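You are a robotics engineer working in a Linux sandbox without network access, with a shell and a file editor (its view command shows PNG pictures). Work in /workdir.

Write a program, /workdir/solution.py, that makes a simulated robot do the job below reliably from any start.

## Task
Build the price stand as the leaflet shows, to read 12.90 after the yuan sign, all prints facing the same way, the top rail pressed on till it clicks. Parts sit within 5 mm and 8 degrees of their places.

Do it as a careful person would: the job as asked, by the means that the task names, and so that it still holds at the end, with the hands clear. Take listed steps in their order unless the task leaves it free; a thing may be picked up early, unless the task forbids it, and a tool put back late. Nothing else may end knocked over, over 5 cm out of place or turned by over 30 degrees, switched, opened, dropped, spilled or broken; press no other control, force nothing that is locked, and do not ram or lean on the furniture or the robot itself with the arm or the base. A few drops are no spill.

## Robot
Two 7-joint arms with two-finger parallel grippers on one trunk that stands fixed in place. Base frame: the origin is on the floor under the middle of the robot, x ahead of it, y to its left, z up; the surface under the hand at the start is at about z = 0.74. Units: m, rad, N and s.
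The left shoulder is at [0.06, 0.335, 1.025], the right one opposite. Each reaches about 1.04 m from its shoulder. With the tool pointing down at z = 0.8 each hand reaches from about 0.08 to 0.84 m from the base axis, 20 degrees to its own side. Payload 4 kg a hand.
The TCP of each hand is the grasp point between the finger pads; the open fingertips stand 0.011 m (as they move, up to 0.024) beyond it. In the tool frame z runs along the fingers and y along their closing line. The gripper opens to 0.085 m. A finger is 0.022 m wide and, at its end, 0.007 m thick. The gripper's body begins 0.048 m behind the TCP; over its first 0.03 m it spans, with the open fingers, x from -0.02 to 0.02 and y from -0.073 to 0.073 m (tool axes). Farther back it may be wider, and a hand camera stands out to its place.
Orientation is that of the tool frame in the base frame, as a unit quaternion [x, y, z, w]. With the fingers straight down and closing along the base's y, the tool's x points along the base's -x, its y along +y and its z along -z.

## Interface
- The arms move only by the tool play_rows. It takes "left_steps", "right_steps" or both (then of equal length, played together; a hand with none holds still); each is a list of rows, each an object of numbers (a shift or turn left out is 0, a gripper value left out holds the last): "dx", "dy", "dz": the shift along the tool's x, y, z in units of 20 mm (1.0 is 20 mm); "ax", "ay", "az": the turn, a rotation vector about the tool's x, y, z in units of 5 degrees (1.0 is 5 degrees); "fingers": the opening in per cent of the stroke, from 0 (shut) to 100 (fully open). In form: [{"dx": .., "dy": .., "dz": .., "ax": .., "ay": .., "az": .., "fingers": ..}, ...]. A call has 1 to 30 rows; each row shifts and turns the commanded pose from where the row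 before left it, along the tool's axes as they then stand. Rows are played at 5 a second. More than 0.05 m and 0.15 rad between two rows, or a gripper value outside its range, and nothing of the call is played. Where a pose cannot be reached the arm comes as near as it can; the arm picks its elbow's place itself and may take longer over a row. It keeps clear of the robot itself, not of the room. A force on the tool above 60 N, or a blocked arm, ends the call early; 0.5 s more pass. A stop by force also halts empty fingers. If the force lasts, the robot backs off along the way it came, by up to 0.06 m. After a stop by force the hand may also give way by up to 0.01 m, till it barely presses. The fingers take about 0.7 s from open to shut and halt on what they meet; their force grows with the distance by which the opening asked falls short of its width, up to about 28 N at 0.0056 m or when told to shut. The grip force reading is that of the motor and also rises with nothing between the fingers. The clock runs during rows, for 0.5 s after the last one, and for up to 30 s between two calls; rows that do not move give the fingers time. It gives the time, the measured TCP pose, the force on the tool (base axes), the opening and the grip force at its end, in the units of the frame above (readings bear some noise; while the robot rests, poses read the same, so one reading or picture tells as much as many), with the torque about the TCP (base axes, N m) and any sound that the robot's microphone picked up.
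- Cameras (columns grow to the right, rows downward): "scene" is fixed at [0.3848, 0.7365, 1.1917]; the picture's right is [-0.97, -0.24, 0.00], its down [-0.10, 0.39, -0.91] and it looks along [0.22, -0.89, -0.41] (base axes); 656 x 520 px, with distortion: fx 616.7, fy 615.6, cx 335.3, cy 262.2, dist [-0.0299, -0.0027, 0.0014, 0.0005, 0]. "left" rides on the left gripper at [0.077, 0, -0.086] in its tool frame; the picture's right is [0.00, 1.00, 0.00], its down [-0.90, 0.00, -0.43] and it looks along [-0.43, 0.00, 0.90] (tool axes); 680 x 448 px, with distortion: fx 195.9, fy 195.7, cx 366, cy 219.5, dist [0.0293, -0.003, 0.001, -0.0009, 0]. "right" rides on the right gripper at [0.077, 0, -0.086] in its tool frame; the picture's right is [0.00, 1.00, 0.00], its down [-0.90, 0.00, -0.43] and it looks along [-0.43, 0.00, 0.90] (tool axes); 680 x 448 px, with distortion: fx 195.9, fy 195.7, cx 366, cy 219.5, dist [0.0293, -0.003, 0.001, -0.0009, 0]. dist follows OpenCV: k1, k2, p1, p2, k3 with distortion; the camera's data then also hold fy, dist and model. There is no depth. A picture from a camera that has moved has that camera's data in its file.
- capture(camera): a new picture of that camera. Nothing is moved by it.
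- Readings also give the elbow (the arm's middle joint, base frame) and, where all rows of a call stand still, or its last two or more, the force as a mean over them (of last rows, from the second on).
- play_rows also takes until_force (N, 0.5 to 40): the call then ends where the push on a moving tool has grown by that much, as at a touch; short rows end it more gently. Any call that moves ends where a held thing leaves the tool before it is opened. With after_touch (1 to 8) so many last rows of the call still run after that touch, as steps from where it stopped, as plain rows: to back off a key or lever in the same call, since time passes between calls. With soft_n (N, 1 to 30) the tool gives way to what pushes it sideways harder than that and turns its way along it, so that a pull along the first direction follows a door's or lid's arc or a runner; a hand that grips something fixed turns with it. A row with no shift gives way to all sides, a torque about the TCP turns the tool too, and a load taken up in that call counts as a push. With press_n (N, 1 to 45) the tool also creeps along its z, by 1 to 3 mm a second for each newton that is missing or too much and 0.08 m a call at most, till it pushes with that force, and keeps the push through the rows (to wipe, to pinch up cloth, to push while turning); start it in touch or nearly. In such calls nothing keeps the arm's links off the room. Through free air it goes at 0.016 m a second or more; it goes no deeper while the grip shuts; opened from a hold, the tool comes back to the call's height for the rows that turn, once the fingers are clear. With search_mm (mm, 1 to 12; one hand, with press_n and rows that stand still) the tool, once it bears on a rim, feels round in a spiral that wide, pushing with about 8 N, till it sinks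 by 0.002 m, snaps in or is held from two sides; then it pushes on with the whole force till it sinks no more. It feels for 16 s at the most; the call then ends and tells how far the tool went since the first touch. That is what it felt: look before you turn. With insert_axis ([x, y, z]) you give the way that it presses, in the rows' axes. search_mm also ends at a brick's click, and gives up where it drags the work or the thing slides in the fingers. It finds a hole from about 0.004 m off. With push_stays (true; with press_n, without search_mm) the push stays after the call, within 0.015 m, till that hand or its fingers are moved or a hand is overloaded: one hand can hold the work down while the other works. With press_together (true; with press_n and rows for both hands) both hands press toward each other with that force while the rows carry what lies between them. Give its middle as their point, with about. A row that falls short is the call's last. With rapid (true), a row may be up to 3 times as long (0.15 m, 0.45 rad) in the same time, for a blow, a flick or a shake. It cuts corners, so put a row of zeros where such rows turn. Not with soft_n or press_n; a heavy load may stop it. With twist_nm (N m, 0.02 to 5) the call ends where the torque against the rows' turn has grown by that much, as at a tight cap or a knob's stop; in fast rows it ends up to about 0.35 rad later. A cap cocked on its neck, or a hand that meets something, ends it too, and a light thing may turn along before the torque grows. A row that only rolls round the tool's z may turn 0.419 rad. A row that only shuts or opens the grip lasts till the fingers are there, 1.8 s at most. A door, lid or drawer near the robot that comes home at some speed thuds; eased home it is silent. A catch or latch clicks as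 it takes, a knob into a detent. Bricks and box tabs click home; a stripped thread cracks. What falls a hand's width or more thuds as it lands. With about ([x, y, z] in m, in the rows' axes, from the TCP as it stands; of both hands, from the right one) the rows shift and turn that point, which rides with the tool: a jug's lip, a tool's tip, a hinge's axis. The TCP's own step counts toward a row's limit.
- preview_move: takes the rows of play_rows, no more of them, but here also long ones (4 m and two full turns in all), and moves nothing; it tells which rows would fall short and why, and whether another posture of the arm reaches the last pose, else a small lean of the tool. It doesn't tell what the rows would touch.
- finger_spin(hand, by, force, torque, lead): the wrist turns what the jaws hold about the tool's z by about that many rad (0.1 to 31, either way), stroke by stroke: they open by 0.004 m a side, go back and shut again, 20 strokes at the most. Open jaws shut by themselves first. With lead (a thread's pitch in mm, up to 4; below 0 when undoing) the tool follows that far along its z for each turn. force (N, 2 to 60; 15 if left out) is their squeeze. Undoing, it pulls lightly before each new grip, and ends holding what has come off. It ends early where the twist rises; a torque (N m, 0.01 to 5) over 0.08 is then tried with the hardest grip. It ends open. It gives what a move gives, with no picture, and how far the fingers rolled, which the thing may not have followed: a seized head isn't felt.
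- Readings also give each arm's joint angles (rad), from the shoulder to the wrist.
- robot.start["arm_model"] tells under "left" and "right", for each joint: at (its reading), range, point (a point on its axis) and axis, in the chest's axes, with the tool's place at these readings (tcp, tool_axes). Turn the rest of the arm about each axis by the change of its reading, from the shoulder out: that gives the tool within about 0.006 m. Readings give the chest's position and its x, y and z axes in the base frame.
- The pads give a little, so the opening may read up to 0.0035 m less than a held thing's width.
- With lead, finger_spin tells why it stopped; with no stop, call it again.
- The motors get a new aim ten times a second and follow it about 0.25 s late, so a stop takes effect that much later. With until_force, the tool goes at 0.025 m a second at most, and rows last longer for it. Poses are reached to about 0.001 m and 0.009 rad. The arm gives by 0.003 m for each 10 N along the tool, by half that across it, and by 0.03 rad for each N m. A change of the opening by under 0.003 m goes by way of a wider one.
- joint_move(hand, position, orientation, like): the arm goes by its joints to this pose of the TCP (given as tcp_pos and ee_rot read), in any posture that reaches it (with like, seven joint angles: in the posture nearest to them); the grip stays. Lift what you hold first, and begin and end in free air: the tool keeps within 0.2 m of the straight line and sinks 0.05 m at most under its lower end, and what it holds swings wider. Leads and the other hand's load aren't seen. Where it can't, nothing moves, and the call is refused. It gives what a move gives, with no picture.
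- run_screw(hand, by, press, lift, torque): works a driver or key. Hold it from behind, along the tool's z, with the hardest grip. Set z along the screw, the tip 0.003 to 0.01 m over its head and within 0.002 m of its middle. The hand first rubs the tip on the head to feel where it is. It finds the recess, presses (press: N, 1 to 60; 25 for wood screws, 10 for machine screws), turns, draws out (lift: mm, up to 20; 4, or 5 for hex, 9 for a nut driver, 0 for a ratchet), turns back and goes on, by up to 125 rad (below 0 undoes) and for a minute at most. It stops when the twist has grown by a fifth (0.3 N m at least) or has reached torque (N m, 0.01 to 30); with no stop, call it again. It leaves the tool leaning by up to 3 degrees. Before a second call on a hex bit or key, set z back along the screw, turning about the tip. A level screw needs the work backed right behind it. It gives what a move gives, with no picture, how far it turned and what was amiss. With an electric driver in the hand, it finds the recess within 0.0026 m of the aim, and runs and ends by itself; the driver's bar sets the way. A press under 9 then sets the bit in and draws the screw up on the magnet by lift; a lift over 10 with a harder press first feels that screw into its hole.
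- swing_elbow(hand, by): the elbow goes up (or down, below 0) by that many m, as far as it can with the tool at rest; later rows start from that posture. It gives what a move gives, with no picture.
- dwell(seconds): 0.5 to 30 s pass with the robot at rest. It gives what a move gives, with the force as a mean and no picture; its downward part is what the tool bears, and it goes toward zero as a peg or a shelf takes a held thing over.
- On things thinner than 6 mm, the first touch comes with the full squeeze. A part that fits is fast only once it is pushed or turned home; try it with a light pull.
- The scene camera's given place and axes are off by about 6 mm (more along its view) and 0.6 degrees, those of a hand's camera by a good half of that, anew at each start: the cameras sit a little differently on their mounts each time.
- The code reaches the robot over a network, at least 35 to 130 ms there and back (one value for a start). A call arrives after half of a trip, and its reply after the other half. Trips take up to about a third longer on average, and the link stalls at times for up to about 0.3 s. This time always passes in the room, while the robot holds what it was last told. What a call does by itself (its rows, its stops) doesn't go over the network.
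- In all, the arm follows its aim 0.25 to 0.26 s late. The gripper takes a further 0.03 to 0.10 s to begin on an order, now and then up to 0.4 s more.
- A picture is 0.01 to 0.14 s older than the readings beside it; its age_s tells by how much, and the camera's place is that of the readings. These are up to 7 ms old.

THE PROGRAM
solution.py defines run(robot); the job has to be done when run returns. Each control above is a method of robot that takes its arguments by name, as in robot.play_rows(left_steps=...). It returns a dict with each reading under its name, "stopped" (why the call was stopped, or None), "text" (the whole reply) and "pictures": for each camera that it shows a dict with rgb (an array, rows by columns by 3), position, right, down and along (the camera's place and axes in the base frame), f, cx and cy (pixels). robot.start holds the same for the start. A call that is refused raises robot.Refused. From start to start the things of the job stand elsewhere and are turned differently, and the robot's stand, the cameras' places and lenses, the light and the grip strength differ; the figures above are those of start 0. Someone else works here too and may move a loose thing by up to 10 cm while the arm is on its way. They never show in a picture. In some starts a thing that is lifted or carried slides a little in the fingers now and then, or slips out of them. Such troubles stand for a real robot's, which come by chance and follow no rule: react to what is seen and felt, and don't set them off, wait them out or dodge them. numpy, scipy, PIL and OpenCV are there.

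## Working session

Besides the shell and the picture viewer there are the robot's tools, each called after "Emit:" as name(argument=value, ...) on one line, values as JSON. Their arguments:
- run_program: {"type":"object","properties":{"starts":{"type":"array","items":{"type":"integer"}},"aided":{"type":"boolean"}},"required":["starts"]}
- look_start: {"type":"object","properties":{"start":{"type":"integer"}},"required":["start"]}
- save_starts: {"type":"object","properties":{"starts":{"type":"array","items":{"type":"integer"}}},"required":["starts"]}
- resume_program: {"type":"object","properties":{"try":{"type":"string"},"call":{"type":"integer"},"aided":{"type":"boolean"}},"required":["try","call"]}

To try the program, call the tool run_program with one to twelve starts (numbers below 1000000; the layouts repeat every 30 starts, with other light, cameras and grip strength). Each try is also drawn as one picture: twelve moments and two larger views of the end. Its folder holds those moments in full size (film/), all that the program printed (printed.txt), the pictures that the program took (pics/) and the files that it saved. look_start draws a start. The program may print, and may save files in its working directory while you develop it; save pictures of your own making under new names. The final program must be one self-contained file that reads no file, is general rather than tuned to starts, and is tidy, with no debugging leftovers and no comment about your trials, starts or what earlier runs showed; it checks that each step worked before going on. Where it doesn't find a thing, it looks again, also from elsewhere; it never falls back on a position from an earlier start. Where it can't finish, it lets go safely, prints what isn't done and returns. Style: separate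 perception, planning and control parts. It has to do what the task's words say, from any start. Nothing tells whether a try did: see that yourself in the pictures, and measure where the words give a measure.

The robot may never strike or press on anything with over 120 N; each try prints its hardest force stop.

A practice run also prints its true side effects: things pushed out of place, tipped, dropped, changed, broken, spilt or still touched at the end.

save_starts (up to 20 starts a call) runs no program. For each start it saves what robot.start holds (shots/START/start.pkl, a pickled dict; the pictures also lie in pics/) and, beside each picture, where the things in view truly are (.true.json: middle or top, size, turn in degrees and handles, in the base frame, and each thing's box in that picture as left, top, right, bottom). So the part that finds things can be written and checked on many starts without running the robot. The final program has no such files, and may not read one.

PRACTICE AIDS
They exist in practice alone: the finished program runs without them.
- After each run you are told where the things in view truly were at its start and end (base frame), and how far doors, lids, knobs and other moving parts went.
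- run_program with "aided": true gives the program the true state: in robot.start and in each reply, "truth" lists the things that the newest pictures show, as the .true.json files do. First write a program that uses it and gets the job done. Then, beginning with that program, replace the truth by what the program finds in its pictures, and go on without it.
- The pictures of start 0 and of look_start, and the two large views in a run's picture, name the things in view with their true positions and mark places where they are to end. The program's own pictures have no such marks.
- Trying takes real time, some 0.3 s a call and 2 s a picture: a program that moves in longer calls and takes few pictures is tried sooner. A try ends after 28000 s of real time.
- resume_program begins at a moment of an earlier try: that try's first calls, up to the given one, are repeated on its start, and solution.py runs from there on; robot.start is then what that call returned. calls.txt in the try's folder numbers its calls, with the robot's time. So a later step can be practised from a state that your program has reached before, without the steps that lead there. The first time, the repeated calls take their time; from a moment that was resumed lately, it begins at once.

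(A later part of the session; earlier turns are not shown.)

```bash
cd /workdir && cat src/3_perception.py
```

```text
# ======================================================================================
# Perception
#
# A part is first found roughly by its colour in several views. Its outline is then fitted
# to the edges in the pictures, and its print tells which way round it is.
# ======================================================================================

HUES = {"red": (0, 1), "yellow": (1, 2), "vivid": (0, 2)}  # the stronger and weaker channel
ALIKE = {"red": ("red", "vivid"), "yellow": ("yellow", "vivid"), "vivid": tuple(HUES)}
RESTS = (EYE, FACE_UP, turn("y", 90))
TABLE_AREA = (0.22, 0.95, -0.55, 0.45)
SURE = 0.35  # the support from which a fit is believed


def slack(x, y, z, round_x, round_y, round_z):
    """How unsure a pose is along (mm) and round (degrees) its own axes."""
    return np.r_[np.array([x, y, z]) * MM, np.radians([round_x, round_y, round_z])]


STANDING = slack(10, 10, 0.5, 1, 0.3, 5)
LOOSE = slack(10, 10, 10, 10, 10, 10)
ERROR_SLACK = {"arm": slack(1.5, 1.5, 1, 0.01, 0.01, 0.1), "camera": slack(3, 3, 3, 0.4, 0.4, 0.4)}


def level(rgb, look):
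    """A measure that grows evenly with the share of a pixel that has the look."""
    if look in HUES:
        return rgb[..., HUES[look][0]] - rgb[..., HUES[look][1]]
    return rgb[..., 0] if look == "light" else -rgb.mean(-1)


def strength(rgb, look):
    """The same measure, freed from how well the spot is lit."""
    if look in HUES:
        return 3 * level(rgb, look) / (rgb[..., HUES[look]].sum(-1) + 0.15)
    return 2 * np.log(abs(level(rgb, look)) + 0.3) * (1 if look == "light" else -1)


def sample(image, pixels):
    """The image's values at an array of pixel places with two leading axes."""
    return cv2.remap(image, pixels.astype(np.float32), None, cv2.INTER_LINEAR)


@dataclass
class Hand:
    side: str
    pose: np.ndarray
    opening: float
    load: str = None
    grip: Grip = None


class Scene:
    """What is known: where the parts and hands are, and what else stands on the table."""

    def __init__(self):
        self.poses = {}
        self.seated = []
        self.fixtures = {}
        self.hands = {}
        self.errors = {(side, what): EYE for side in SIDE for what in ("arm", "camera")}

    def bodies(self, but=(), changed=None):
        """The body, pose and look of the parts and fixtures."""
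        poses = self.poses | (changed or {})
        parts = [(KINDS[n].body, pose, KINDS[n].look) for n, pose in poses.items() if n not in but]
        return parts + [(*fixture, None) for n, fixture in self.fixtures.items() if n not in but]

    def seat(self, name):
        """Where a part is to end."""
        if name == "foot":
            return self.poses[name]
        taker, place = SEATS[name]
        return (self.poses[taker] if taker in self.seated else self.seat(taker)) @ place

    def move(self, name, pose):
        """Sets a part's pose; what is seated on it goes along."""
        for other in self.seated:
            if other in SEATS and SEATS[other][0] == name:
                self.move(other, pose @ inv(self.poses[name]) @ self.poses[other])
        self.poses[name] = pose


class View:
    """One picture of a hand's camera, with the hands as they stood."""

    def __init__(self, side, picture, hands, scene):
        self.side, self.scene = side, scene
        self.readings = hands
        self.focal = np.array([picture["f"], picture.get("fy", picture["f"])])
        self.centre = np.array([picture["cx"], picture["cy"]])
        self.dist = picture.get("dist", (0, 0, 0, 0, 0))
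        self.size = np.array(picture["rgb"].shape[1::-1])
        rgb = picture["rgb"].astype(np.float32)
        self.rgb = rgb / self._table_colour(rgb)
        self._evidence = {}

    @staticmethod
    def _table_colour(rgb):
        pixels = rgb[: len(rgb) // 2 : 3, ::3].reshape(-1, 3)
        pale = pixels[np.ptp(pixels, axis=1) < 0.3 * pixels.max(1)]
        return np.percentile(pale if len(pale) else pixels, 80, axis=0).astype(np.float32) + 1

    @property
    def hands(self):
        errors = self.scene.errors
        return [(body, errors[s, "arm"] @ pose, "dark") for s, (body, pose) in self.readings.items()]

    @property
    def pose(self):
        errors, tool = self.scene.errors, self.readings[self.side][1]
        return errors[self.side, "arm"] @ tool @ MOUNT @ errors[self.side, "camera"]

    def project(self, points, border=2):
        """The pixels of points, their depths, and whether they are in the picture."""
        local = carry(inv(self.pose), points)
        depth = local[..., 2]
        x, y = np.moveaxis(local[..., :2] / np.maximum(depth, MM)[..., None], -1, 0)
        k1, k2, p1, p2, _ = self.dist
        r2 = np.minimum(x * x + y * y, 6)
        gain = 1 + r2 * (k1 + r2 * k2)
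        bent = [x * gain + 2 * p1 * x * y + p2 * (r2 + 2 * x * x)]
        bent += [y * gain + 2 * p2 * x * y + p1 * (r2 + 2 * y * y)]
        pixels = np.stack(bent, -1) * self.focal + self.centre
        inside = ((pixels > border) & (pixels < self.size - 1 - border)).all(-1)
        return pixels, depth, inside & (depth > 0.01) & (r2 < 6)

    def evidence(self, look):
        """For each pixel, how surely (0 to 1) it has the look."""
        if look not in self._evidence:
            if look == "light":
                value = level(self.rgb, look)
                ground = cv2.morphologyEx(value, cv2.MORPH_OPEN, np.ones((61, 61), np.uint8))
                value = (value / np.maximum(ground, 0.9) - 1.05) / 0.15
            elif look == "dark":
                value = (0.68 - self.rgb.max(-1)) / 0.15
            else:
                value = (strength(self.rgb, look) - 0.35) / 0.4
            value = np.clip(value, 0, 1)
            if look in ("yellow", "vivid"):
                value = cv2.morphologyEx(value, cv2.MORPH_CLOSE, np.ones((5, 5), np.uint8))
            self._evidence[look] = cv2.GaussianBlur(cv2.dilate(value, None), (0, 0), 1)
        return self._evidence[look]

    def screen(self, look, bodies):
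        """For each pixel, the depth behind which known things hide or mimic the look."""
        limit = np.full(self.size[::-1], 9.0, np.float32)
        patches = []
        for body, pose, own_look in bodies + self.hands:
            lens_outside = (body.planes_at(pose) @ self.pose[:, 3] > 0).any(1)
            for lattice in carry(pose, body.lattices[lens_outside]) if own_look else ():
                pixels, depth, inside = self.project(lattice, border=-150)
                if inside.sum() > 2:
                    mimic = own_look in ALIKE.get(look, (look,))
                    patches.append((0.0 if mimic else depth[inside].max(), pixels[inside]))
        for depth, pixels in sorted(patches, key=lambda patch: -patch[0]):
            cv2.fillConvexPoly(limit, cv2.convexHull(pixels.round().astype(np.int32)), depth)
        return cv2.erode(limit, np.ones((5, 5), np.uint8))


class ColourField:
    """How well the views agree that something with a look is at a point."""

    def __init__(self, look, views, bodies):
        self.layers = [(view, view.evidence(look), view.screen(look, bodies)) for view in views]

    def __call__(self, points):
        total = seen = 0.0
        for view, evidence, screen in self.layers:
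            pixels, depth, inside = view.project(points)
            inside &= depth < sample(screen, pixels)
            total, seen = total + inside * sample(evidence, pixels), seen + inside
        return (total / np.maximum(seen + 0.2, 1.8)) ** 2


def probes(kind, rest, rng, count=48):
    """A part laid on the origin, points that then show its look, and points in free air."""
    body = kind.body
    corners = carry(rest, body.corners.reshape(-1, 3))
    low, high = corners.min(0), corners.max(0)
    laid = shift(*-(low + high)[:2] / 2, -low[2]) @ rest
    half = (high - low) / 2 + [10 * MM, 10 * MM, 0]
    points = rng.uniform(-half * [1, 1, 0], half * [1, 1, 2], (10000, 3))
    if kind.look == "light":
        points[:, 2] = (high - low)[2] - 0.5 * MM
    away = body.distance(carry(inv(laid), points))
    return laid, points[away < 0][:count], points[(away > 3 * MM) & (away < 10 * MM)][:count]


def search(kind, views, bodies, area, count, fallen=False):
    """The likeliest rough poses of a part within an area (x0, x1, y0, y1)."""
    rng = np.random.default_rng(0)
    field = ColourField(kind.look, views, bodies)
    found = []
    for rest in RESTS if fallen else RESTS[:1]:
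        laid, solid, air = probes(kind, rest, rng)
        points = np.r_[solid, air]

        def rate(states):
            turns = Rotation.from_euler("xyz", states[:, 3:]).as_matrix()
            values = field(points @ turns.transpose(0, 2, 1) + states[:, None, :3])
            tilt = norm(states[:, 3:5], axis=1)
            return values[:, : len(solid)].mean(1) - values[:, len(solid) :].mean(1) - 0.3 * tilt

        floors = (TABLE, RACK, TABLE + 18 * MM) if fallen else (TABLE, RACK)
        states = seed_states(field, solid, area, floors, rng)
        steps = slack(8, 8, 3, 8 * fallen, 8 * fallen, 0)
        steps[5] = 8 * MM / max(norm(solid[:, :2], axis=1).max(), 0.02)
        states, scores = climb(rate, states, steps, 3 * count + 8, rng)
        for state, score in zip(states, scores):
            pose = frame(Rotation.from_euler("xyz", state[3:]).as_matrix(), state[:3])
            found.append((score, pose @ laid))
    found.sort(key=lambda pair: -pair[0])
    middles = np.array([carry(pose, kind.body.middle) for _, pose in found]).reshape(-1, 3)
    return [found[k][1] for k in apart(middles, 0.02, count) if found[k][0] > 0.1]


def seed_states(field, solid, area, floors, rng, tries=60000, count=2000):
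    """Random places and headings that put some point of the part on its colour."""
    anchors = solid[rng.integers(len(solid), size=tries)]
    spots = np.c_[rng.uniform(area[::2], area[1::2], (tries, 2)), rng.choice(floors, tries)]
    values = field((spots + anchors * Z).reshape(-1, 100, 3)).ravel() ** 2 + 1e-9
    picks = rng.choice(tries, count, p=values / values.sum())
    angles = np.c_[np.zeros((count, 2)), rng.uniform(-np.pi, np.pi, count)]
    places = spots[picks] - Rotation.from_rotvec(angles).apply(anchors[picks] * (X + Y))
    return np.c_[places, angles]


def climb(rate, states, steps, count, rng, brood=24):
    """Improves the best few states that lie apart by ever smaller random steps."""
    states = states[np.argsort(-rate(states))]
    states = states[apart(states[:, :2], 0.015, count)]
    for scale in np.geomspace(1, 0.12, 12):
        moves = rng.normal(size=(len(states), brood, 6)) * steps * scale
        moves[:, 0] = 0
        trials = states[:, None] + moves
        trials[..., 2] = np.maximum(trials[..., 2], TABLE)
        scores = rate(trials.reshape(-1, 6)).reshape(len(states), brood)
        states = trials[np.arange(len(states)), scores.argmax(1)]
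    return states, scores.max(1)


def apart(points, distance, count):
    """The numbers of the first points that keep a distance from each other."""
    free, kept = np.ones(len(points), bool), []
    while free.any() and len(kept) < count:
        kept.append(free.argmax())
        free &= norm(points - points[kept[-1]], axis=1) > distance
    return kept


def outline(view, kind, pose, others):
    """Visible edge points of a part, their directions, their outward normals, and whether
    the part is sure to have more of its look there than what lies beside it."""
    body, eye, axes = kind.body, view.pose[:3, 3], pose[:3, :3].T
    points, along = carry(pose, body.points), body.along @ axes
    one, two = body.one @ axes, body.two @ axes
    shown = [dot(face, points - eye) < 0 for face in (one, two)]
    top = [seen & (face[:, 2] > 0.7) for seen, face in zip(shown, (one, two))]
    bright = (top[0] != top[1]) & (kind.look == "light")
    outward = np.where(np.where(bright, top[0], shown[0])[:, None], two, one)
    out = unit(np.cross(along, points - eye))
    out *= np.sign(dot(out, outward))[:, None]
    points = points + kind.bevel * (out - one - two) * (shown[0] != shown[1])[:, None]
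    keep = np.flatnonzero(((shown[0] != shown[1]) | bright) & view.project(points)[2])
    if len(keep):
        sight = points[keep] - eye
        step = out[keep] * norm(sight, axis=1, keepdims=True) / view.focal[0]
        clear = np.ones(len(keep), bool)
        for k in (0.5, 2.5):
            beside = sight + k * step + kind.bevel * out[keep]
            clear &= np.isinf(first_hits(body.planes_at(pose), eye, beside)).all(1) | bright[keep]
        for other, other_pose, look in others + view.hands:
            if in_the_way(other, other_pose, eye, sight):
                limit = np.inf if look in ALIKE.get(kind.look, (kind.look,)) else 1.0
                planes = other.planes_at(other_pose)
                clear &= first_hits(planes, eye, sight - 1.5 * step).min(1) >= 1.0
                clear &= first_hits(planes, eye, sight + 2.5 * step).min(1) >= limit
        keep = keep[clear]
    return points[keep], along[keep], out[keep], bright[keep] | (kind.look != "light")


def in_the_way(body, pose, eye, sight):
    middle = carry(pose, body.middle) - eye
    nearest = np.maximum(unit(sight) @ middle, 0).max()
    return middle @ middle - nearest**2 < (body.radius + 5 * MM) ** 2


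def match_edges(view, kind, pose, others, reach):
    """Looks for the outline's edges within reach pixels. Gives the points, their normals in
    pixels per metre, the offsets in pixels (nan where there is no edge) and their weights."""
    points, along, out, sure = outline(view, kind, pose, others)
    pixels, _, inside = view.project(points, border=reach + 4)
    if not inside.any():
        return np.empty((0, 3)), np.empty((0, 3)), np.empty(0), np.empty(0)
    points, along, out, sure, pixels = (a[inside] for a in (points, along, out, sure, pixels))
    tangent, across = ((view.project(points + 1e-4 * a)[0] - pixels) / 1e-4 for a in (along, out))
    weights = np.minimum(norm(tangent, axis=1) * 2.5 * MM / 3, 1)
    tangent = unit(tangent)
    normal = tangent[:, ::-1] * [1, -1]
    normal *= np.sign(dot(normal, across))[:, None]
    steps = np.arange(-reach - 2.5, reach + 2.6, 0.5)
    line = pixels[:, None] + steps[:, None] * normal[:, None]
    rgb = sum(sample(view.rgb, line + k * tangent[:, None]) for k in (-0.7, 0, 0.7)) / 3
    values = strength(rgb, kind.look)
    drops, places = values[:, 3:-7] - values[:, 7:-3], steps[5:-5]
    rated = np.where(sure[:, None], drops, abs(drops)) * np.exp(-0.35 * (places / reach) ** 2)
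    drop = drops[np.arange(len(drops)), rated.argmax(1)]
    peak = offsets = places[rated.argmax(1)]
    slopes = np.maximum(-np.diff(level(rgb, kind.look)) * np.sign(drop)[:, None], 0) + 1e-6
    for _ in range(3):
        window = slopes * np.exp(-0.5 * ((steps[1:] - 0.25 - offsets[:, None]) / 1.2) ** 2)
        offsets = window @ (steps[1:] - 0.25) / window.sum(1)
    least = 0.2 if kind.look in HUES else 0.08
    good = (np.where(sure, drop, abs(drop)) > least) & (abs(offsets - peak) < 1.3)
    return points, out * dot(normal, across)[:, None], np.where(good, offsets, np.nan), weights


def leverage(pose, points, normals):
    """How the offsets change as a pose shifts and turns in its own axes."""
    local = normals @ pose[:3, :3]
    return np.c_[local, np.cross(carry(inv(pose), points), local)]


def fit(scene, views, guesses, reaches=(6, 4, 2.5, 2), calibrate=False):
    """Fits parts, given as name: (pose, slack), to the views; with calibrate, the cameras'
    mounts too. Gives the parts' poses."""
    unknown = dict(guesses)
    if calibrate:
        unknown |= {key: (EYE, ERROR_SLACK[key[1]]) for key in scene.errors}
    now = {name: scene.errors.get(name, pose) for name, (pose, _) in unknown.items()}
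    block = {name: slice(6 * k, 6 * k + 6) for k, name in enumerate(unknown)}
    prior = np.concatenate([loose for _, loose in unknown.values()]) ** -2
    for reach in reaches:
        poses, rows = {name: now[name] for name in guesses}, []
        for name, view in itertools.product(guesses, views):
            others = scene.bodies(but=[name], changed=poses)
            points, normals, offsets, weights = match_edges(view, KINDS[name], now[name], others, reach)
            slope = np.zeros((len(points), len(prior)))
            slope[:, block[name]] = leverage(now[name], points, normals)
            if calibrate:
                slope[:, block[view.side, "arm"]] = -leverage(EYE, points, normals)
                slope[:, block[view.side, "camera"]] = -leverage(view.pose, points, normals)
            rows.append(np.c_[slope, offsets, weights][np.isfinite(offsets)])
        rows = np.concatenate(rows)
        slope, offsets, weights = rows[:, :-2], rows[:, -2], rows[:, -1]
        drift = np.concatenate([untwist(inv(unknown[name][0]) @ now[name]) for name in unknown])
        step = np.zeros(len(prior))
        for scale in (0.6, 0.3, 0.2, 0.2):
            trust = slope.T * weights / (1 + ((offsets - slope @ step) / (scale * reach)) ** 2)
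            step = np.linalg.solve(trust @ slope + np.diag(prior), trust @ offsets - prior * drift)
        now = {name: now[name] @ twist(step[block[name]]) for name in unknown}
        scene.errors |= {key: now[key] for key in scene.errors if calibrate}
    return {name: now[name] for name in guesses}


def support(scene, views, name, pose):
    """The share of a part's visible outline that lies on edges in the views."""
    hit, total = 0.0, 8.0
    for view in views:
        _, _, offsets, weights = match_edges(view, KINDS[name], pose, scene.bodies(but=[name]), 2)
        hit += weights @ np.exp(-0.5 * np.nan_to_num(offsets / 0.7, nan=9) ** 2)
        total += weights.sum()
    return hit / total


def print_match(scene, views, kind, pose, but):
    """How much better a part's prints explain the views than blank faces would; each
    well-seen view adds about 1 if they are there and about -1 if not."""
    total = 0.0
    for view, mark in itertools.product(views, kind.prints):
        points, eye = carry(pose, mark.points), view.pose[:3, 3]
        facing = -dot(unit(points.mean(0) - eye), pose[:3, :3] @ mark.normal)
        pixels, _, seen = view.project(points)
        if facing < 0.2 or not seen.any():
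            continue
        for body, other, _ in scene.bodies(but=[but]) + view.hands:
            if in_the_way(body, other, eye, points - eye):
                seen &= first_hits(body.planes_at(other), eye, points - eye).min(1) > 1
        if seen.mean() > 0.4:
            values = strength(sample(view.rgb, pixels[None, seen])[0], mark.look)
            ink = mark.ink[seen] - mark.ink[seen].mean()
            if ink.std() > 0.3 * mark.ink.std() and ink @ values > 0:
                likeness = np.corrcoef(ink, values)[0, 1]
                depth = min(ink @ values / (ink @ ink), 1)
                total += 2 * facing * seen.mean() * likeness * depth
            total -= 0.5 * facing * seen.mean()
    return total


def best_fit(scene, views, name, guesses, loose):
    """The best supported of the poses to which some guesses lead, and its support."""
    poses = [fit(scene, views, {name: (guess, loose)})[name] for guess in guesses]
    rated = [(pose, support(scene, views, name, pose)) for pose in poses]
    return max(rated, key=lambda pair: pair[1], default=(None, 0.0))


def right_way_round(scene, views, name, pose, loose, upright=False):
    """Of a pose and its half turns, the one that the outline and the print speak for, and
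    its lead over the next."""
    kind, rated = KINDS[name], []
    for flip in turned_over(kind.body)[: 2 if upright else 4]:
        if not any(np.allclose(flip, seen @ twin) for _, _, seen in rated for twin in kind.twins):
            turned, share = best_fit(scene, views, name, [pose @ flip], loose)
            rated.append((10 * share + print_match(scene, views, kind, turned, name), turned, flip))
    rated.sort(key=lambda entry: -entry[0])
    return rated[0][1], rated[0][0] - rated[1][0] if len(rated) > 1 else np.inf


def is_upright(pose):
    return pose[2, 2] > 0.99


def resting_slack(name, pose):
    if name == "foot":
        return slack(10, 10, 0.5, 0.05, 0.05, 5)
    if name == "top rail" and is_upright(pose):
        return slack(10, 10, 2, 1, 1, 5)
    return STANDING if is_upright(pose) else slack(3, 3, 3, 3, 3, 3)


def read_tiles(scene, views, names):
    """Renames and turns the tiles found under these names after the figures on them. Says
    whether each figure is clear."""
    flips = turned_over(TILE.body)[:2]
    scores = np.array(
        [
            [[print_match(scene, views, kind, scene.poses[n] @ f, n) for f in flips] for kind in TILES.values()]
            for n in names
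        ]
    )
    rows, columns = linear_sum_assignment(-scores.max(2))
    poses = [scene.poses.pop(name) for name in names]
    for row, column in zip(rows, columns):
        scene.poses[list(TILES)[column]] = poses[row] @ flips[scores[row, column].argmax()]
    return bool((scores.max(2)[rows, columns] > 0).all())


def take_stock(scene, views):
    """Finds all the parts in views of the whole table, and the cameras' errors with them.
    Gives the names of those that aren't surely found."""
    scene.poses, scene.fixtures = {}, {}
    for names in (["cassette"], ["foot"], list(TILES)):
        found = search(KINDS[names[0]], views, scene.bodies(), TABLE_AREA, len(names))
        scene.poses |= zip(names, found)
    if len(scene.poses) < 2 + len(TILES):
        return [name for name in KINDS if name not in scene.poses]
    _refit_all(scene, views, (12, 9, 6, 4))
    scene.fixtures = bench_fixtures(scene.poses["cassette"], [scene.poses[n] for n in TILES])
    for name in ("star", "top rail", "name plate", "pole"):
        found = search(KINDS[name], views, scene.bodies(), TABLE_AREA, 3)
        pose, _ = best_fit(scene, views, name, found, resting_slack(name, EYE))
        if pose is None:
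            return [name]
        scene.poses[name] = pose
        _add_holders(scene)
    for name in ("foot", "cassette", "name plate", "star"):
        loose = resting_slack(name, EYE)
        scene.poses[name], _ = right_way_round(scene, views, name, scene.poses[name], loose, True)
    _refit_all(scene, views, (3, 2, 2))
    unsure = [] if read_tiles(scene, views, list(TILES)) else ["tiles' figures"]
    scene.fixtures = bench_fixtures(scene.poses["cassette"], [scene.poses[n] for n in TILES])
    _add_holders(scene)
    return unsure + [n for n, pose in scene.poses.items() if support(scene, views, n, pose) < SURE]


def _add_holders(scene):
    for name in HOLDERS.keys() & scene.poses.keys():
        scene.fixtures[f"holder of {name}"] = HOLDERS[name], scene.poses[name]


def _refit_all(scene, views, reaches):
    """Fits all the parts found so far, which stand on the table or a rack, and the cameras."""
    _add_holders(scene)
    guesses = {}
    for name, pose in scene.poses.items():
        height = {"foot": TABLE, "cassette": RACK + MM}.get(name, RACK)
        level_pose = shift(*pose[:2, 3], height) @ turn("z", heading(pose[:3, 0]))
        guesses[name] = pose if name == "top rail" else level_pose, resting_slack(name, EYE)
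    scene.poses |= fit(scene, views, guesses, reaches, calibrate=True)


def measure_load(scene, views, hand):
    """Finds how a held part now sits between the fingers. Gives the fit's support."""
    axes = abs(hand.grip.pose[:3, :3])
    loose = (slack(2, 0.3, 4, 0.7, 4, 1).reshape(2, 3) @ axes.T).ravel()
    down = -hand.pose[2, :3] * [1, 0, 1]
    slips = [shift(*down * depth * MM) for depth in (0, 7, 14, 21)]
    swings = [about(15 * MM * Z, turn("y", angle)) for angle in (-30, -18, -8, 8, 18, 30)]
    best = None, 0.0
    for changes in (slips, swings):
        guesses = [hand.pose @ change @ inv(hand.grip.pose) for change in changes]
        best = max(best, best_fit(scene, views, hand.load, guesses, loose), key=lambda b: b[1])
        if best[1] > 0.6:
            break
    if best[1] > SURE:
        scene.poses[hand.load] = best[0]
        hand.grip = replace(hand.grip, pose=inv(best[0]) @ hand.pose)
    return best[1]


def seat_error(scene, name, pose):
    """How far (m) and by what angle (degrees) a part at this pose is off its seat."""
    middle = shift(*KINDS[name].body.middle)
    seats = [scene.seat(name) @ twin for twin in KINDS[name].twins]
    return min((gap(seat @ middle, pose @ middle) for seat in seats), key=lambda error: error[1])
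```

```bash
cd /workdir && cat src/4_planning.py src/5_control.py
```

```text
# ======================================================================================
# Planning
#
# Chooses grips, viewpoints, routes and free places from the scene alone; moves nothing.
# ======================================================================================

SHOULDER = np.array([0.06, 0.335, 1.025])
UPPER_ARM, FOREARM, WRIST_TO_TCP = 0.4208, 0.3143, 0.3095
APPROACH = 40 * MM  # from how far back a hand comes in to a grip
HOVER = 15 * MM  # how high a part first hangs over the mouth of its seat


def posture(side, poses):
    """For tool poses with the elbow up: the wrist's distance, its bend and its roll."""
    wrist = poses[..., :3, 3] - WRIST_TO_TCP * poses[..., :3, 2] - SHOULDER * [1, SIDE[side], 1]
    distance = norm(wrist, axis=-1)
    ahead, hinge = unit(wrist), unit(np.cross(Z, wrist))
    along = np.minimum((UPPER_ARM**2 - FOREARM**2 + distance**2) / (2 * distance), UPPER_ARM)
    rise = np.sqrt(UPPER_ARM**2 - along**2)[..., None] * np.cross(ahead, hinge)
    forearm = unit(wrist - along[..., None] * ahead - rise)
    axis = np.cross(forearm, poses[..., :3, 2])
    bend = np.arctan2(norm(axis, axis=-1), dot(forearm, poses[..., :3, 2]))
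    bend = np.where(dot(unit(axis), hinge) > -0.2, bend, -bend)
    roll = np.arctan2(-SIDE[side] * dot(axis, poses[..., :3, 0]), -dot(axis, poses[..., :3, 1]))
    return distance, np.degrees(bend), np.degrees(roll)


def strain(side, poses):
    """A cost for tool poses that grows toward the arm's limits and is infinite beyond."""
    distance, bend, roll = posture(side, np.asarray(poses))
    shares = np.array(
        [
            (distance - 0.68) / 0.047,
            (0.36 - distance) / 0.06,
            (bend - 100) / 13,
            (45 - bend) / 20,
            (abs(roll) - 125) / 35,
        ]
    ).clip(0)
    return np.where(shares.max(0) > 1, np.inf, (shares**2).sum(0))


def coordinates(poses):
    """Tool poses as place, lean from straight down (2 numbers) and yaw."""
    z = poses[..., :3, 2]
    lean = unit(np.cross(-Z, z)) * np.arccos(np.clip(-z[..., 2:], -1, 1))
    upright = Rotation.from_rotvec(-lean).as_matrix() @ poses[..., :3, :3]
    yaw = np.arctan2(-upright[..., 1, :1], -upright[..., 0, :1])
    return np.concatenate([poses[..., :3, 3], lean[..., :2], yaw], -1)


def poses_at(values):
    """The inverse of coordinates, for rows of them."""
    lean = Rotation.from_rotvec(np.pad(values[:, 3:5], [(0, 0), (0, 1)]))
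    turns = lean * Rotation.from_rotvec(values[:, 5:] * Z) * Rotation.from_rotvec(np.pi * Y)
    poses = np.tile(EYE, (len(values), 1, 1))
    poses[:, :3, :3], poses[:, :3, 3] = turns.as_matrix(), values[:, :3]
    return poses


def attitudes(leans):
    """Tool poses at the origin, with these leans toward all sides and with all yaws."""
    rounds = range(0, 360, 30)
    rows = [
        (0, 0, 0, *lean * compass(way)[:2], yaw)
        for lean in leans
        for way in (rounds if lean else [0])
        for yaw in rounds
    ]
    return poses_at(np.radians(rows))


def lean_of(pose):
    return np.degrees(np.arccos(np.clip(-pose[..., 2, 2], -1, 1)))


def other_side(side):
    return "right" if side == "left" else "left"


def hand_bodies(hand, pose):
    """The bodies that move with a hand, were it at this pose."""
    bodies = [(hand_body(hand.opening), pose)]
    return bodies + [(KINDS[hand.load].body, pose @ inv(hand.grip.pose))] if hand.load else bodies


def room(bodies, others):
    """The least gap between two lists of bodies with their poses."""
    return min((clearance(*a[:2], *b[:2]) for a in bodies for b in others), default=0.04)


def apart_from_other_hand(scene, hand, poses):
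    other = scene.hands[other_side(hand.side)]
    bodies = hand_bodies(other, other.pose)
    return all(room(hand_bodies(hand, pose), bodies) > 0.025 for pose in poses)


class Relief:
    """The heights of all that stands on the table, widened by a margin."""

    CORNER, CELL, SIZE = np.array([0.0, -1.0]), 5 * MM, np.array([260, 400])

    def __init__(self, bodies, floor=TABLE):
        heights = np.full(self.SIZE[::-1], floor, np.float32)
        solids = [corners for body, pose, _ in bodies for corners in carry(pose, body.corners)]
        for corners in sorted(solids, key=lambda corners: corners[:, 2].max()):
            top = max(corners[:, 2].max(), floor)
            cv2.fillConvexPoly(heights, cv2.convexHull(self._cells(corners)), top)
        self.heights = cv2.dilate(heights, cv2.getStructuringElement(cv2.MORPH_ELLIPSE, (7, 7)))

    def _cells(self, points):
        cells = ((points[..., :2] - self.CORNER) / self.CELL).round().astype(np.int32)
        return cells.clip(0, self.SIZE - 1).astype(np.int32)

    def lowest(self, hand, poses):
        """The heights below which the hand's TCP may not go at these poses."""
        heights = np.zeros(len(poses))
        for (body, pose), margin in zip(hand_bodies(hand, EYE), (12 * MM, 20 * MM)):
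            points = carry(pose, spread(body.points, 450))
            offsets = points @ poses[:, :3, :3].transpose(0, 2, 1)
            cells = self._cells(offsets + poses[:, None, :3, 3])
            needed = self.heights[cells[..., 1], cells[..., 0]] - offsets[..., 2]
            heights = np.maximum(heights, needed.max(1) + margin)
        return heights


def arch(heights):
    """The lowest concave line over a row of heights."""
    corners = [0]
    while corners[-1] < len(heights) - 1:
        rest = heights[corners[-1] + 1 :] - heights[corners[-1]]
        corners.append(corners[-1] + 1 + (rest / np.arange(1, len(rest) + 1)).argmax())
    return np.interp(np.arange(len(heights)), corners, heights[corners])


def tracks(start, goal):
    """Ways between two coordinates: straight or bowed toward the robot, turning either way
    round, early, late or all along."""
    middle = (start[:3] + goal[:3]) / 2
    bows = [middle, middle - 0.12 * X, start[:3] - 0.15 * X, goal[:3] - 0.15 * X]
    swing = (goal[5] - start[5] + np.pi) % (2 * np.pi) - np.pi
    for bow, yaw in itertools.product(bows, (swing, swing - np.copysign(2 * np.pi, swing))):
        change = np.r_[goal[3:5] - start[3:5], yaw]
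        length = 2 * max(norm(bow - start[:3]), norm(goal[:3] - bow))
        angle = norm(change[:2]) + abs(yaw)
        for begin, end in ((0, 1), (0, 0.6), (0.4, 1)):
            count = int(max(length / 0.018, angle / 0.068 / (end - begin))) + 2
            t = np.linspace(0, 1, count)[:, None]
            places = (1 - t) ** 2 * start[:3] + 2 * t * (1 - t) * bow + t**2 * goal[:3]
            yield np.c_[places, start[3:] + change * np.clip((t - begin) / (end - begin), 0, 1)]


def route(scene, hand, roll, goal, floor=TABLE):
    """A low, free way for a hand whose wrist has this roll, from over its place to over the
    goal, as a row of poses; None if there is none."""
    relief = Relief(scene.bodies(but=[hand.load]), floor)
    ends = np.array([hand.pose, goal])
    far, bends, _ = posture(hand.side, ends)
    options = []
    for track in tracks(*coordinates(ends)):
        poses = poses_at(track)
        heights = relief.lowest(hand, poses)
        heights[[0, -1]] = np.maximum(heights[[0, -1]], ends[:, 2, 3])
        poses[:, 2, 3] = arch(heights)
        distance, bend, rolls = posture(hand.side, poses)
        rolls = np.unwrap(rolls, period=360)
        rolls += 360 * round((roll - rolls[0]) / 360)
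        if (
            0.29 < distance.min() <= distance.max() < max(0.732, far.max() + MM)
            and min(20, bends.min() - 1) < bend.min() <= bend.max() < max(115, bends.max() + 1)
            and abs(rolls).max() < max(168, abs(rolls[0]) + 2)
        ):
            options.append((len(poses) / 10 + 30 * poses[:, 2, 3].mean(), poses))
    options.sort(key=lambda option: option[0])
    for _, poses in options[:4]:
        if apart_from_other_hand(scene, hand, [*poses[:0:-3], goal]):
            return poses
    return None


def park_pose(side):
    return pointing_down((0.36, 0.33 * SIDE[side], 1.0), 90 * SIDE[side])


def survey_poses(side, second_round):
    """Where a hand goes to see its half of the table from several sides."""
    first = [(0.50, 0.20, 0.95, 15, 30), (0.63, 0.17, 0.95, 15, 20), (0.60, 0.12, 0.95, 90, 0)]
    first += [(0.52, 0.20, 0.95, 180, -10), (0.47, 0.08, 0.95, 90, -25)]
    second = [(0.40, 0.15, 0.97, 15, 25), (0.62, 0.28, 0.95, 60, 20), (0.40, 0.30, 0.97, 120, 0)]
    way = SIDE[side]
    stops = second if second_round else first
    return [pointing_down((x, y * way, z), yaw * way, pitch) for x, y, z, yaw, pitch in stops]


def viewpoints(scene, hand, target, distance, merit, but=(), floor=TABLE):
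    """Poses from which a hand's camera sees a point, the best first. merit rates them by the
    directions from the point to the camera, and by the poses themselves."""
    poses = attitudes((0, 20, 40, 55, 70))
    sight = unit(np.array([0, -0.25, 1]))
    poses[:, :3, 3] = target - poses[:, :3, :3] @ carry(MOUNT, distance * sight)
    ways = -(poses @ MOUNT)[:, :3, :3] @ sight
    roll = posture(hand.side, poses)[2] - posture(hand.side, hand.pose)[2]
    effort = abs(roll) / 200 + 2 * norm(poses[:, :3, 3] - hand.pose[:3, 3], axis=1)
    costs = strain(hand.side, poses) + effort + lean_of(poses) / 100 - merit(ways, poses)
    costs[Relief(scene.bodies(), floor).lowest(hand, poses) + 0.01 > poses[:, 2, 3]] = np.inf
    for body, pose, _ in scene.bodies(but=but):
        costs += 1.5 * (first_hits(body.planes_at(pose), target, ways).min(1) < distance)
    return [poses[k] for k in np.argsort(costs)[:12] if np.isfinite(costs[k])]


def fresh_angle(views, target):
    """A merit for viewpoints: about half-way up, and across the views that there are."""
    taken = [unit(view.pose[:3, 3] - target) for view in views]

    def merit(ways, _):
        nearest = np.max([ways @ way for way in taken], axis=0, initial=0.5) if taken else 0
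        return -6 * nearest - 12 * (ways[:, 2] - 0.75) ** 2

    return merit


def beside_stand(side, target):
    """A merit for viewpoints: low, on the hand's own side, and clear of the other's work."""

    def merit(ways, poses):
        out = np.minimum(*[norm((p[:, :3, 3] - target)[:, :2], axis=1) for p in (poses, poses @ MOUNT)])
        return 4 * ways[:, 1] * SIDE[side] - 12 * (ways[:, 2] - 0.5) ** 2 - 100 * (0.225 - out).clip(0)

    return merit


def seat_options(scene, side, name, grip):
    """The cost and the part's pose for each way to seat it with a grip, the best first."""
    kind, options = KINDS[name], []
    for twin in kind.twins:
        seat = scene.seat(name) @ twin
        tool = seat @ grip.pose
        cost = strain(side, [tool, shift(z=kind.depth + HOVER) @ tool]).max()
        if lean_of(tool) < 50 and np.isfinite(cost):
            options.append((cost, seat))
    return sorted(options, key=lambda option: option[0])


def takeovers(name, grip):
    """The grips in which the other hand can take over a part held in this one, each with the
    turn of the part to which it refers."""
    kind, giver = KINDS[name], (hand_body(grip.width + 8 * MM), grip.pose)
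    for twin, other in itertools.product(kind.twins, kind.grips):
        if lean_of(other.pose) < 1 and abs(dot((twin @ other.pose)[:3, 2], grip.pose[:3, 2])) < 0.5:
            if room([giver], [(hand_body(other.width + 16 * MM), twin @ other.pose)]) > 2 * MM:
                yield twin, other


@dataclass
class Grasp:
    side: str
    twin: np.ndarray
    grip: Grip
    opening: float


def grasps(scene, name, extra=lambda side, tool: 0.0):
    """Yields the free ways to take hold of a part, those that lead on best first."""
    kind, options = KINDS[name], []
    for side, twin, grip in itertools.product(SIDE, kind.twins, kind.grips):
        tool = scene.poses[name] @ twin @ grip.pose
        if lean_of(tool) > 55:
            continue
        cost = strain(side, [tool, shift(z=APPROACH) @ tool]).max() + grip.cost + extra(side, tool)
        cost += lean_of(tool) / 60 - 4 * SIDE[side] * (tool[1, 3] - scene.poses["foot"][1, 3])
        if name in SEATS:
            seats = seat_options(scene, side, name, grip)
            roll = [posture(side, s @ grip.pose)[2] - posture(side, tool)[2] for _, s in seats]
            cost += min((c + abs(r) / 200 for (c, _), r in zip(seats, roll)), default=6.0)
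        if np.isfinite(cost):
            options.append((cost, side, twin, grip, tool))
    others = scene.bodies(but=[name])
    for _, side, twin, grip, tool in sorted(options, key=lambda option: option[0]):
        leads_on = name not in SEATS or seat_options(scene, side, name, grip)
        if not leads_on and not any(takeovers(name, grip)):
            continue
        for spare in (20 * MM, 12 * MM, 7 * MM):
            body = hand_body(grip.width + spare)
            path = [(body, tool @ shift(z=-back)) for back in np.linspace(2 * MM, APPROACH, 4)]
            lowest = carry(path[0][1], body.corners)[..., 2].min()
            if lowest > TABLE - 2 * MM and room(path, others) > -0.5 * MM:
                yield Grasp(side, twin, grip, grip.width + spare)
                break


def meetings(scene, hand):
    """Yields poses for a hand at which the other can take its load over, with the grasp."""
    taker, options = other_side(hand.side), []
    middle = carry(inv(hand.grip.pose), KINDS[hand.load].body.middle)
    spots = list(itertools.product((0.38, 0.46, 0.54, 0.62), (-0.2, -0.1, 0, 0.1, 0.2), (0.86, 0.92)))
    turns = attitudes((35, 45, 55)) @ shift(*-middle)
    poses = np.concatenate([shift(*spot) @ turns for spot in spots])
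    for twin, grip in takeovers(hand.load, hand.grip):
        seats = seat_options(scene, taker, hand.load, grip)
        theirs = poses @ inv(hand.grip.pose) @ twin @ grip.pose
        width = SIDE[hand.side] * (theirs[:, 1, 2] - poses[:, 1, 2])
        costs = strain(hand.side, poses) + strain(taker, theirs) - 3 * width + 8 * poses[:, 2, 3]
        costs += strain(taker, theirs @ shift(z=-APPROACH)) + (seats[0][0] if seats else 9.0)
        costs += 2 * norm(poses[:, :3, 3] - hand.pose[:3, 3], axis=1)
        grasp = Grasp(taker, twin, grip, grip.width + 16 * MM)
        options += [(costs[k], poses[k], theirs[k], grasp) for k in np.argsort(costs)[:400]]
    relief = Relief(scene.bodies(but=[hand.load]))
    for cost, pose, theirs, grasp in sorted(options, key=lambda option: option[0]):
        pairs = ((hand, pose), (Hand(taker, theirs, grasp.opening), theirs))
        if np.isfinite(cost) and all(relief.lowest(h, p[None])[0] + 0.01 < p[2, 3] for h, p in pairs):
            yield pose, grasp


def showings(scene, hand):
    """Yields poses at which a hand holds its load up toward the other hand's side."""
    spots = itertools.product((0.38, 0.46, 0.54, 0.62), (0.05, 0.12, 0.2), (0.9, 0.96))
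    poses = np.concatenate([shift(x, y * SIDE[hand.side], z) @ attitudes((70,)) for x, y, z in spots])
    costs = strain(hand.side, poses) + 6 * SIDE[hand.side] * poses[:, 1, 2] + 8 * poses[:, 2, 3]
    costs += 3 * norm(poses[:, :3, 3] - hand.pose[:3, 3], axis=1)
    relief = Relief(scene.bodies(but=[hand.load]))
    for k in np.argsort(costs)[:200]:
        if np.isfinite(costs[k]) and relief.lowest(hand, poses[k : k + 1])[0] + 0.01 < poses[k, 2, 3]:
            yield poses[k]


def building_site(scene):
    """Where the foot is to stand: before the gap between the racks, within easy reach."""
    (left, bench), (right, _) = scene.fixtures["left rack"], scene.fixtures["right rack"]
    mouth = carry(bench, (left.low[0], (left.low[1] + right.high[1]) / 2, 0))
    return np.array([min(mouth[0] - 0.08, 0.47), mouth[1]])


def stand_zone(foot):
    """The room that the finished stand and the hands at work on it take up."""
    return Body([box(-120, 120, -70, 70, 0, 20), box(-160, 160, -55, 80, 60, 260)], 10 * MM), foot


def free_places(scene, name, zones):
    """Yields upright poses on the open table for a part, the handiest first."""
    kind, now = KINDS[name], scene.poses[name]
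    grid = itertools.product(np.arange(0.36, 0.6, 0.03), np.arange(-0.4, 0.45, 0.03), (-30, 0, 30))
    poses = [shift(x, y, TABLE) @ turn("z", heading(now[:3, 0]) + a) for x, y, a in grid]
    others = scene.bodies(but=[name]) + zones
    for pose in sorted(poses, key=lambda pose: sum(gap(now, pose) * np.array([1, 0.002]))):
        tool = pose @ kind.grips[0].pose
        if room([(kind.body, pose)], others) > 0.02 and room([(hand_body(0.05), tool)], others) > 0.02:
            yield pose


# ======================================================================================
# Control
# ======================================================================================

ELBOW_UP = [0.0, 0.5, -0.3, 1.5, 0.15, 1.15, 1.5]
ROW_KEYS = ("dx", "dy", "dz", "ax", "ay", "az")
ROW_UNITS = np.repeat([0.02, np.radians(5)], 3)


class Setback(Exception):
    """A step didn't go as planned; the scene says how things stand now."""


class Rig:
    """The link to the robot, and both arms."""

    def __init__(self, robot, scene):
        self.robot, self.scene, self.readings = robot, scene, robot.start
        self.snaps = 0
        self.last_seen = {}
        self.arms = {side: Arm(self, side) for side in SIDE}

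    def call(self, control, **arguments):
        try:
            self.readings = getattr(self.robot, control)(**arguments)
        except self.robot.Refused as refusal:
            raise Setback(f"{control} was refused: {refusal}") from refusal
        heard = [line for line in self.readings["text"].splitlines() if line.startswith("heard")]
        self.snaps += any("snap" in line or "click" in line for line in heard)
        for arm in self.arms.values():
            arm.update()
        for arm in self.arms.values():
            arm.check_load()
        return self.readings["stopped"]

    def forget(self, name):
        """Notes that a part is no longer where it was."""
        self.last_seen[name] = self.scene.poses.pop(name)

    def look(self, *arms):
        """A new view from each of these arms' cameras."""
        views = []
        for arm in arms:
            picture = self.robot.capture(camera=arm.side)["pictures"][arm.side]
            left, _, right = np.linalg.svd(np.c_[picture["right"], picture["down"], picture["along"]])
            tool = frame(left @ right, picture["position"]) @ inv(MOUNT)
            arm.offsets.append(tool[:3, 3] - arm.reading[:3, 3])
            arm.update()
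            hands = {s: (hand_body(a.hand.opening), a.offset @ a.reading) for s, a in self.arms.items()}
            hands[arm.side] = hands[arm.side][0], tool
            views.append(View(arm.side, picture, hands, self.scene))
        return views


class Arm:
    """Moves one hand, and keeps the scene's record of it up to date."""

    def __init__(self, rig, side):
        self.rig, self.scene, self.side = rig, rig.scene, side
        self.offsets = []  # of the camera's given place from the pose that is read
        self.aim = self.reading  # the commanded pose, as it would be read
        self.hand = self.scene.hands[side] = Hand(side, self.reading, self.read("gripper_width"))

    def read(self, what):
        return self.rig.readings[f"{self.side}_{what}"]

    @property
    def other(self):
        return self.rig.arms[other_side(self.side)]

    @property
    def reading(self):
        return frame(Rotation.from_quat(self.read("ee_rot")).as_matrix(), self.read("tcp_pos"))

    @property
    def offset(self):
        return shift(*np.median(self.offsets, axis=0)) if self.offsets else EYE

    @property
    def correction(self):
        return self.scene.errors[self.side, "arm"] @ self.offset

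    @property
    def pose(self):
        return self.correction @ self.reading

    def update(self):
        hand = self.hand
        hand.pose, hand.opening = self.pose, self.read("gripper_width")
        if hand.load:
            self.scene.poses[hand.load] = hand.pose @ inv(hand.grip.pose)

    def check_load(self):
        name = self.hand.load
        if name and self.hand.opening < max(1.5 * MM, self.hand.grip.width - 7 * MM):
            self.hand.load, self.aim = None, self.reading
            self.rig.forget(name)
            raise Setback(f"the {name} left the fingers")

    def play(self, rows, **options):
        """Plays rows. Says whether they were stopped, which only a guard may do."""
        stopped = self.rig.call("play_rows", **{f"{self.side}_steps": rows}, **options)
        if stopped or "press_n" in options:
            self.aim = self.reading
        if stopped and not options:
            raise Setback(f"the {self.side} arm was stopped: {stopped}")
        return bool(stopped)

    def follow(self, poses, step=0.04, opening=None, **options):
        """Goes through poses in straight lines. Says whether a guard stopped it."""
        rows, aims = [], [self.aim]
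        for pose in poses:
            start, goal = aims[-1], inv(self.correction) @ pose
            whole = untwist(inv(start) @ goal)
            count = int(max(norm(whole[:3]) / step, norm(whole[3:]) / 0.145)) + 1
            for share in np.arange(1, count + 1) / count:
                aims.append(start @ twist(share * whole))
                rows.append(dict(zip(ROW_KEYS, (untwist(inv(aims[-2]) @ aims[-1]) / ROW_UNITS).tolist())))
        if opening is not None:
            rows[0]["fingers"] = min(100.0, 100 * opening / STROKE)
        size = 30 if options else 12
        for first in range(0, len(rows), size):
            self.aim = aims[min(first + size, len(rows))]
            if self.play(rows[first : first + size], **options):
                return True
            distance, angle = gap(self.reading, self.aim)
            if not options and (distance > 0.012 or angle > 4):
                self.aim = self.reading
                raise Setback(f"the {self.side} arm fell short")
            if not options and len(rows) > 4 and abs(self.read("elbow")[1]) > 0.44:
                self.rig.call("swing_elbow", hand=self.side, by=0.06)
        return False

    def settle(self, goal):
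        """Goes to a pose nearby as exactly as the arm can."""
        self.follow([goal], step=0.01)
        for _ in range(4):
            error = self.pose[:3, 3] - goal[:3, 3]
            if norm(error[:2]) < 0.6 * MM and abs(error[2]) < MM and gap(self.pose, goal)[1] < 0.4:
                break
            self.aim = self.reading
            self.follow([shift(z=2 * MM) @ goal, goal])

    def set_fingers(self, opening):
        self.play([{"fingers": min(100.0, 100 * opening / STROKE)}])

    def back_off(self, distance):
        self.aim = self.reading
        self.follow([self.pose @ shift(z=-distance)], step=0.015)

    def press(self, force, rows, **options):
        """Pushes straight down for the time of some rows."""
        down = (-self.pose[2, :3]).tolist()
        self.play([{}] * rows, press_n=force, insert_axis=down, **options)

    def plan(self, goal, opening=None):
        hand = replace(self.hand, opening=max(self.hand.opening, opening or 0))
        floor = TABLE if len(self.scene.poses) == len(KINDS) else TABLE + 0.1
        return route(self.scene, hand, np.degrees(self.read("joint angles")[6]), goal, floor)

    def go(self, goal, opening=None):
        """Goes to a pose over whatever is in the way. Says whether there was a way."""
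        poses = self.plan(goal, opening)
        if poses is None:
            return False
        if poses[0, 2, 3] > self.pose[2, 3] + 3 * MM:
            self.follow(poses[:1], step=0.025)
        self.follow([*poses[2:-1:2], poses[-1]], opening=opening)
        if poses[-1, 2, 3] > goal[2, 3] + MM:
            self.follow([goal], step=0.025)
        return True

    def go_first(self, choices, goal_of=lambda choice: (choice, None)):
        """Goes to the first of some choices to which there is a way, if need be after the
        other arm has made room. Gives that choice."""
        for choice in itertools.islice(choices, 8):
            if self.go(*goal_of(choice)) or (self.other.make_room() and self.go(*goal_of(choice))):
                return choice
        raise Setback(f"the {self.side} hand finds no way")

    def make_room(self):
        """Parks the hand if it is empty and not parked yet. Says whether it did."""
        goal = park_pose(self.side)
        return not self.hand.load and gap(self.pose, goal)[0] > 0.02 and self.go(goal)

    def reset(self):
        """Brings the arm to its park pose with the elbow up, whatever its posture."""
        self.aim = self.reading
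        if self.pose[2, 3] < 0.97:
            inward = shift(min(0, 0.6 - self.pose[0, 3]) / 3, 0, 0.98 - self.pose[2, 3])
            with suppress(Setback):
                self.follow([shift(z=0.03) @ self.pose, inward @ self.pose], step=0.02)
        goal = park_pose(self.side)
        turned = Rotation.from_matrix(goal[:3, :3]).as_quat().tolist()
        place = goal[:3, 3].tolist()
        self.rig.call("joint_move", hand=self.side, position=place, orientation=turned, like=ELBOW_UP)
        self.aim = self.reading

    def close_on(self, name, grasp):
        """Comes in to a grasp from just behind it, shuts the fingers and checks the width."""
        grip, part = grasp.grip, self.scene.poses[name] @ grasp.twin
        tool = part @ grip.pose
        on_edges = abs(grip.pose[1, 2]) > 0.9
        self.settle(tool @ shift(z=-30 * MM))
        if on_edges:
            touched = self.follow([tool @ shift(z=-3 * MM)], until_force=4)
            touched = touched or self.follow([tool @ shift(z=4 * MM)], step=MM, until_force=2.5)
        else:
            touched = self.follow([tool], step=0.005, until_force=5)
        if carry(inv(tool), self.pose[:3, 3])[2] < -4 * MM:
            self.back_off(30 * MM)
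            raise Setback(f"the fingers met something on the way to the {name}")
        if touched:
            self.back_off(finger_reach(grip.width) - finger_reach(grasp.opening) + 0.5 * MM)
        self.set_fingers(0)
        if not -3.5 * MM < self.hand.opening - grip.width < 2.5 * MM or self.hand.opening < 1.5 * MM:
            self.set_fingers(grasp.opening)
            self.back_off(30 * MM)
            raise Setback(f"the fingers didn't close on the {name} as they should")
        slide = carry(inv(tool), self.pose[:3, 3]) * [1, 0, 1]
        self.hand.load, self.hand.grip = name, replace(grip, pose=grip.pose @ shift(*slide))
        self.update()

    def let_go(self, spare=12 * MM):
        """Opens the fingers a little and draws them back."""
        self.hand.load = None
        self.set_fingers(self.hand.grip.width + spare)
        self.back_off(APPROACH)
```

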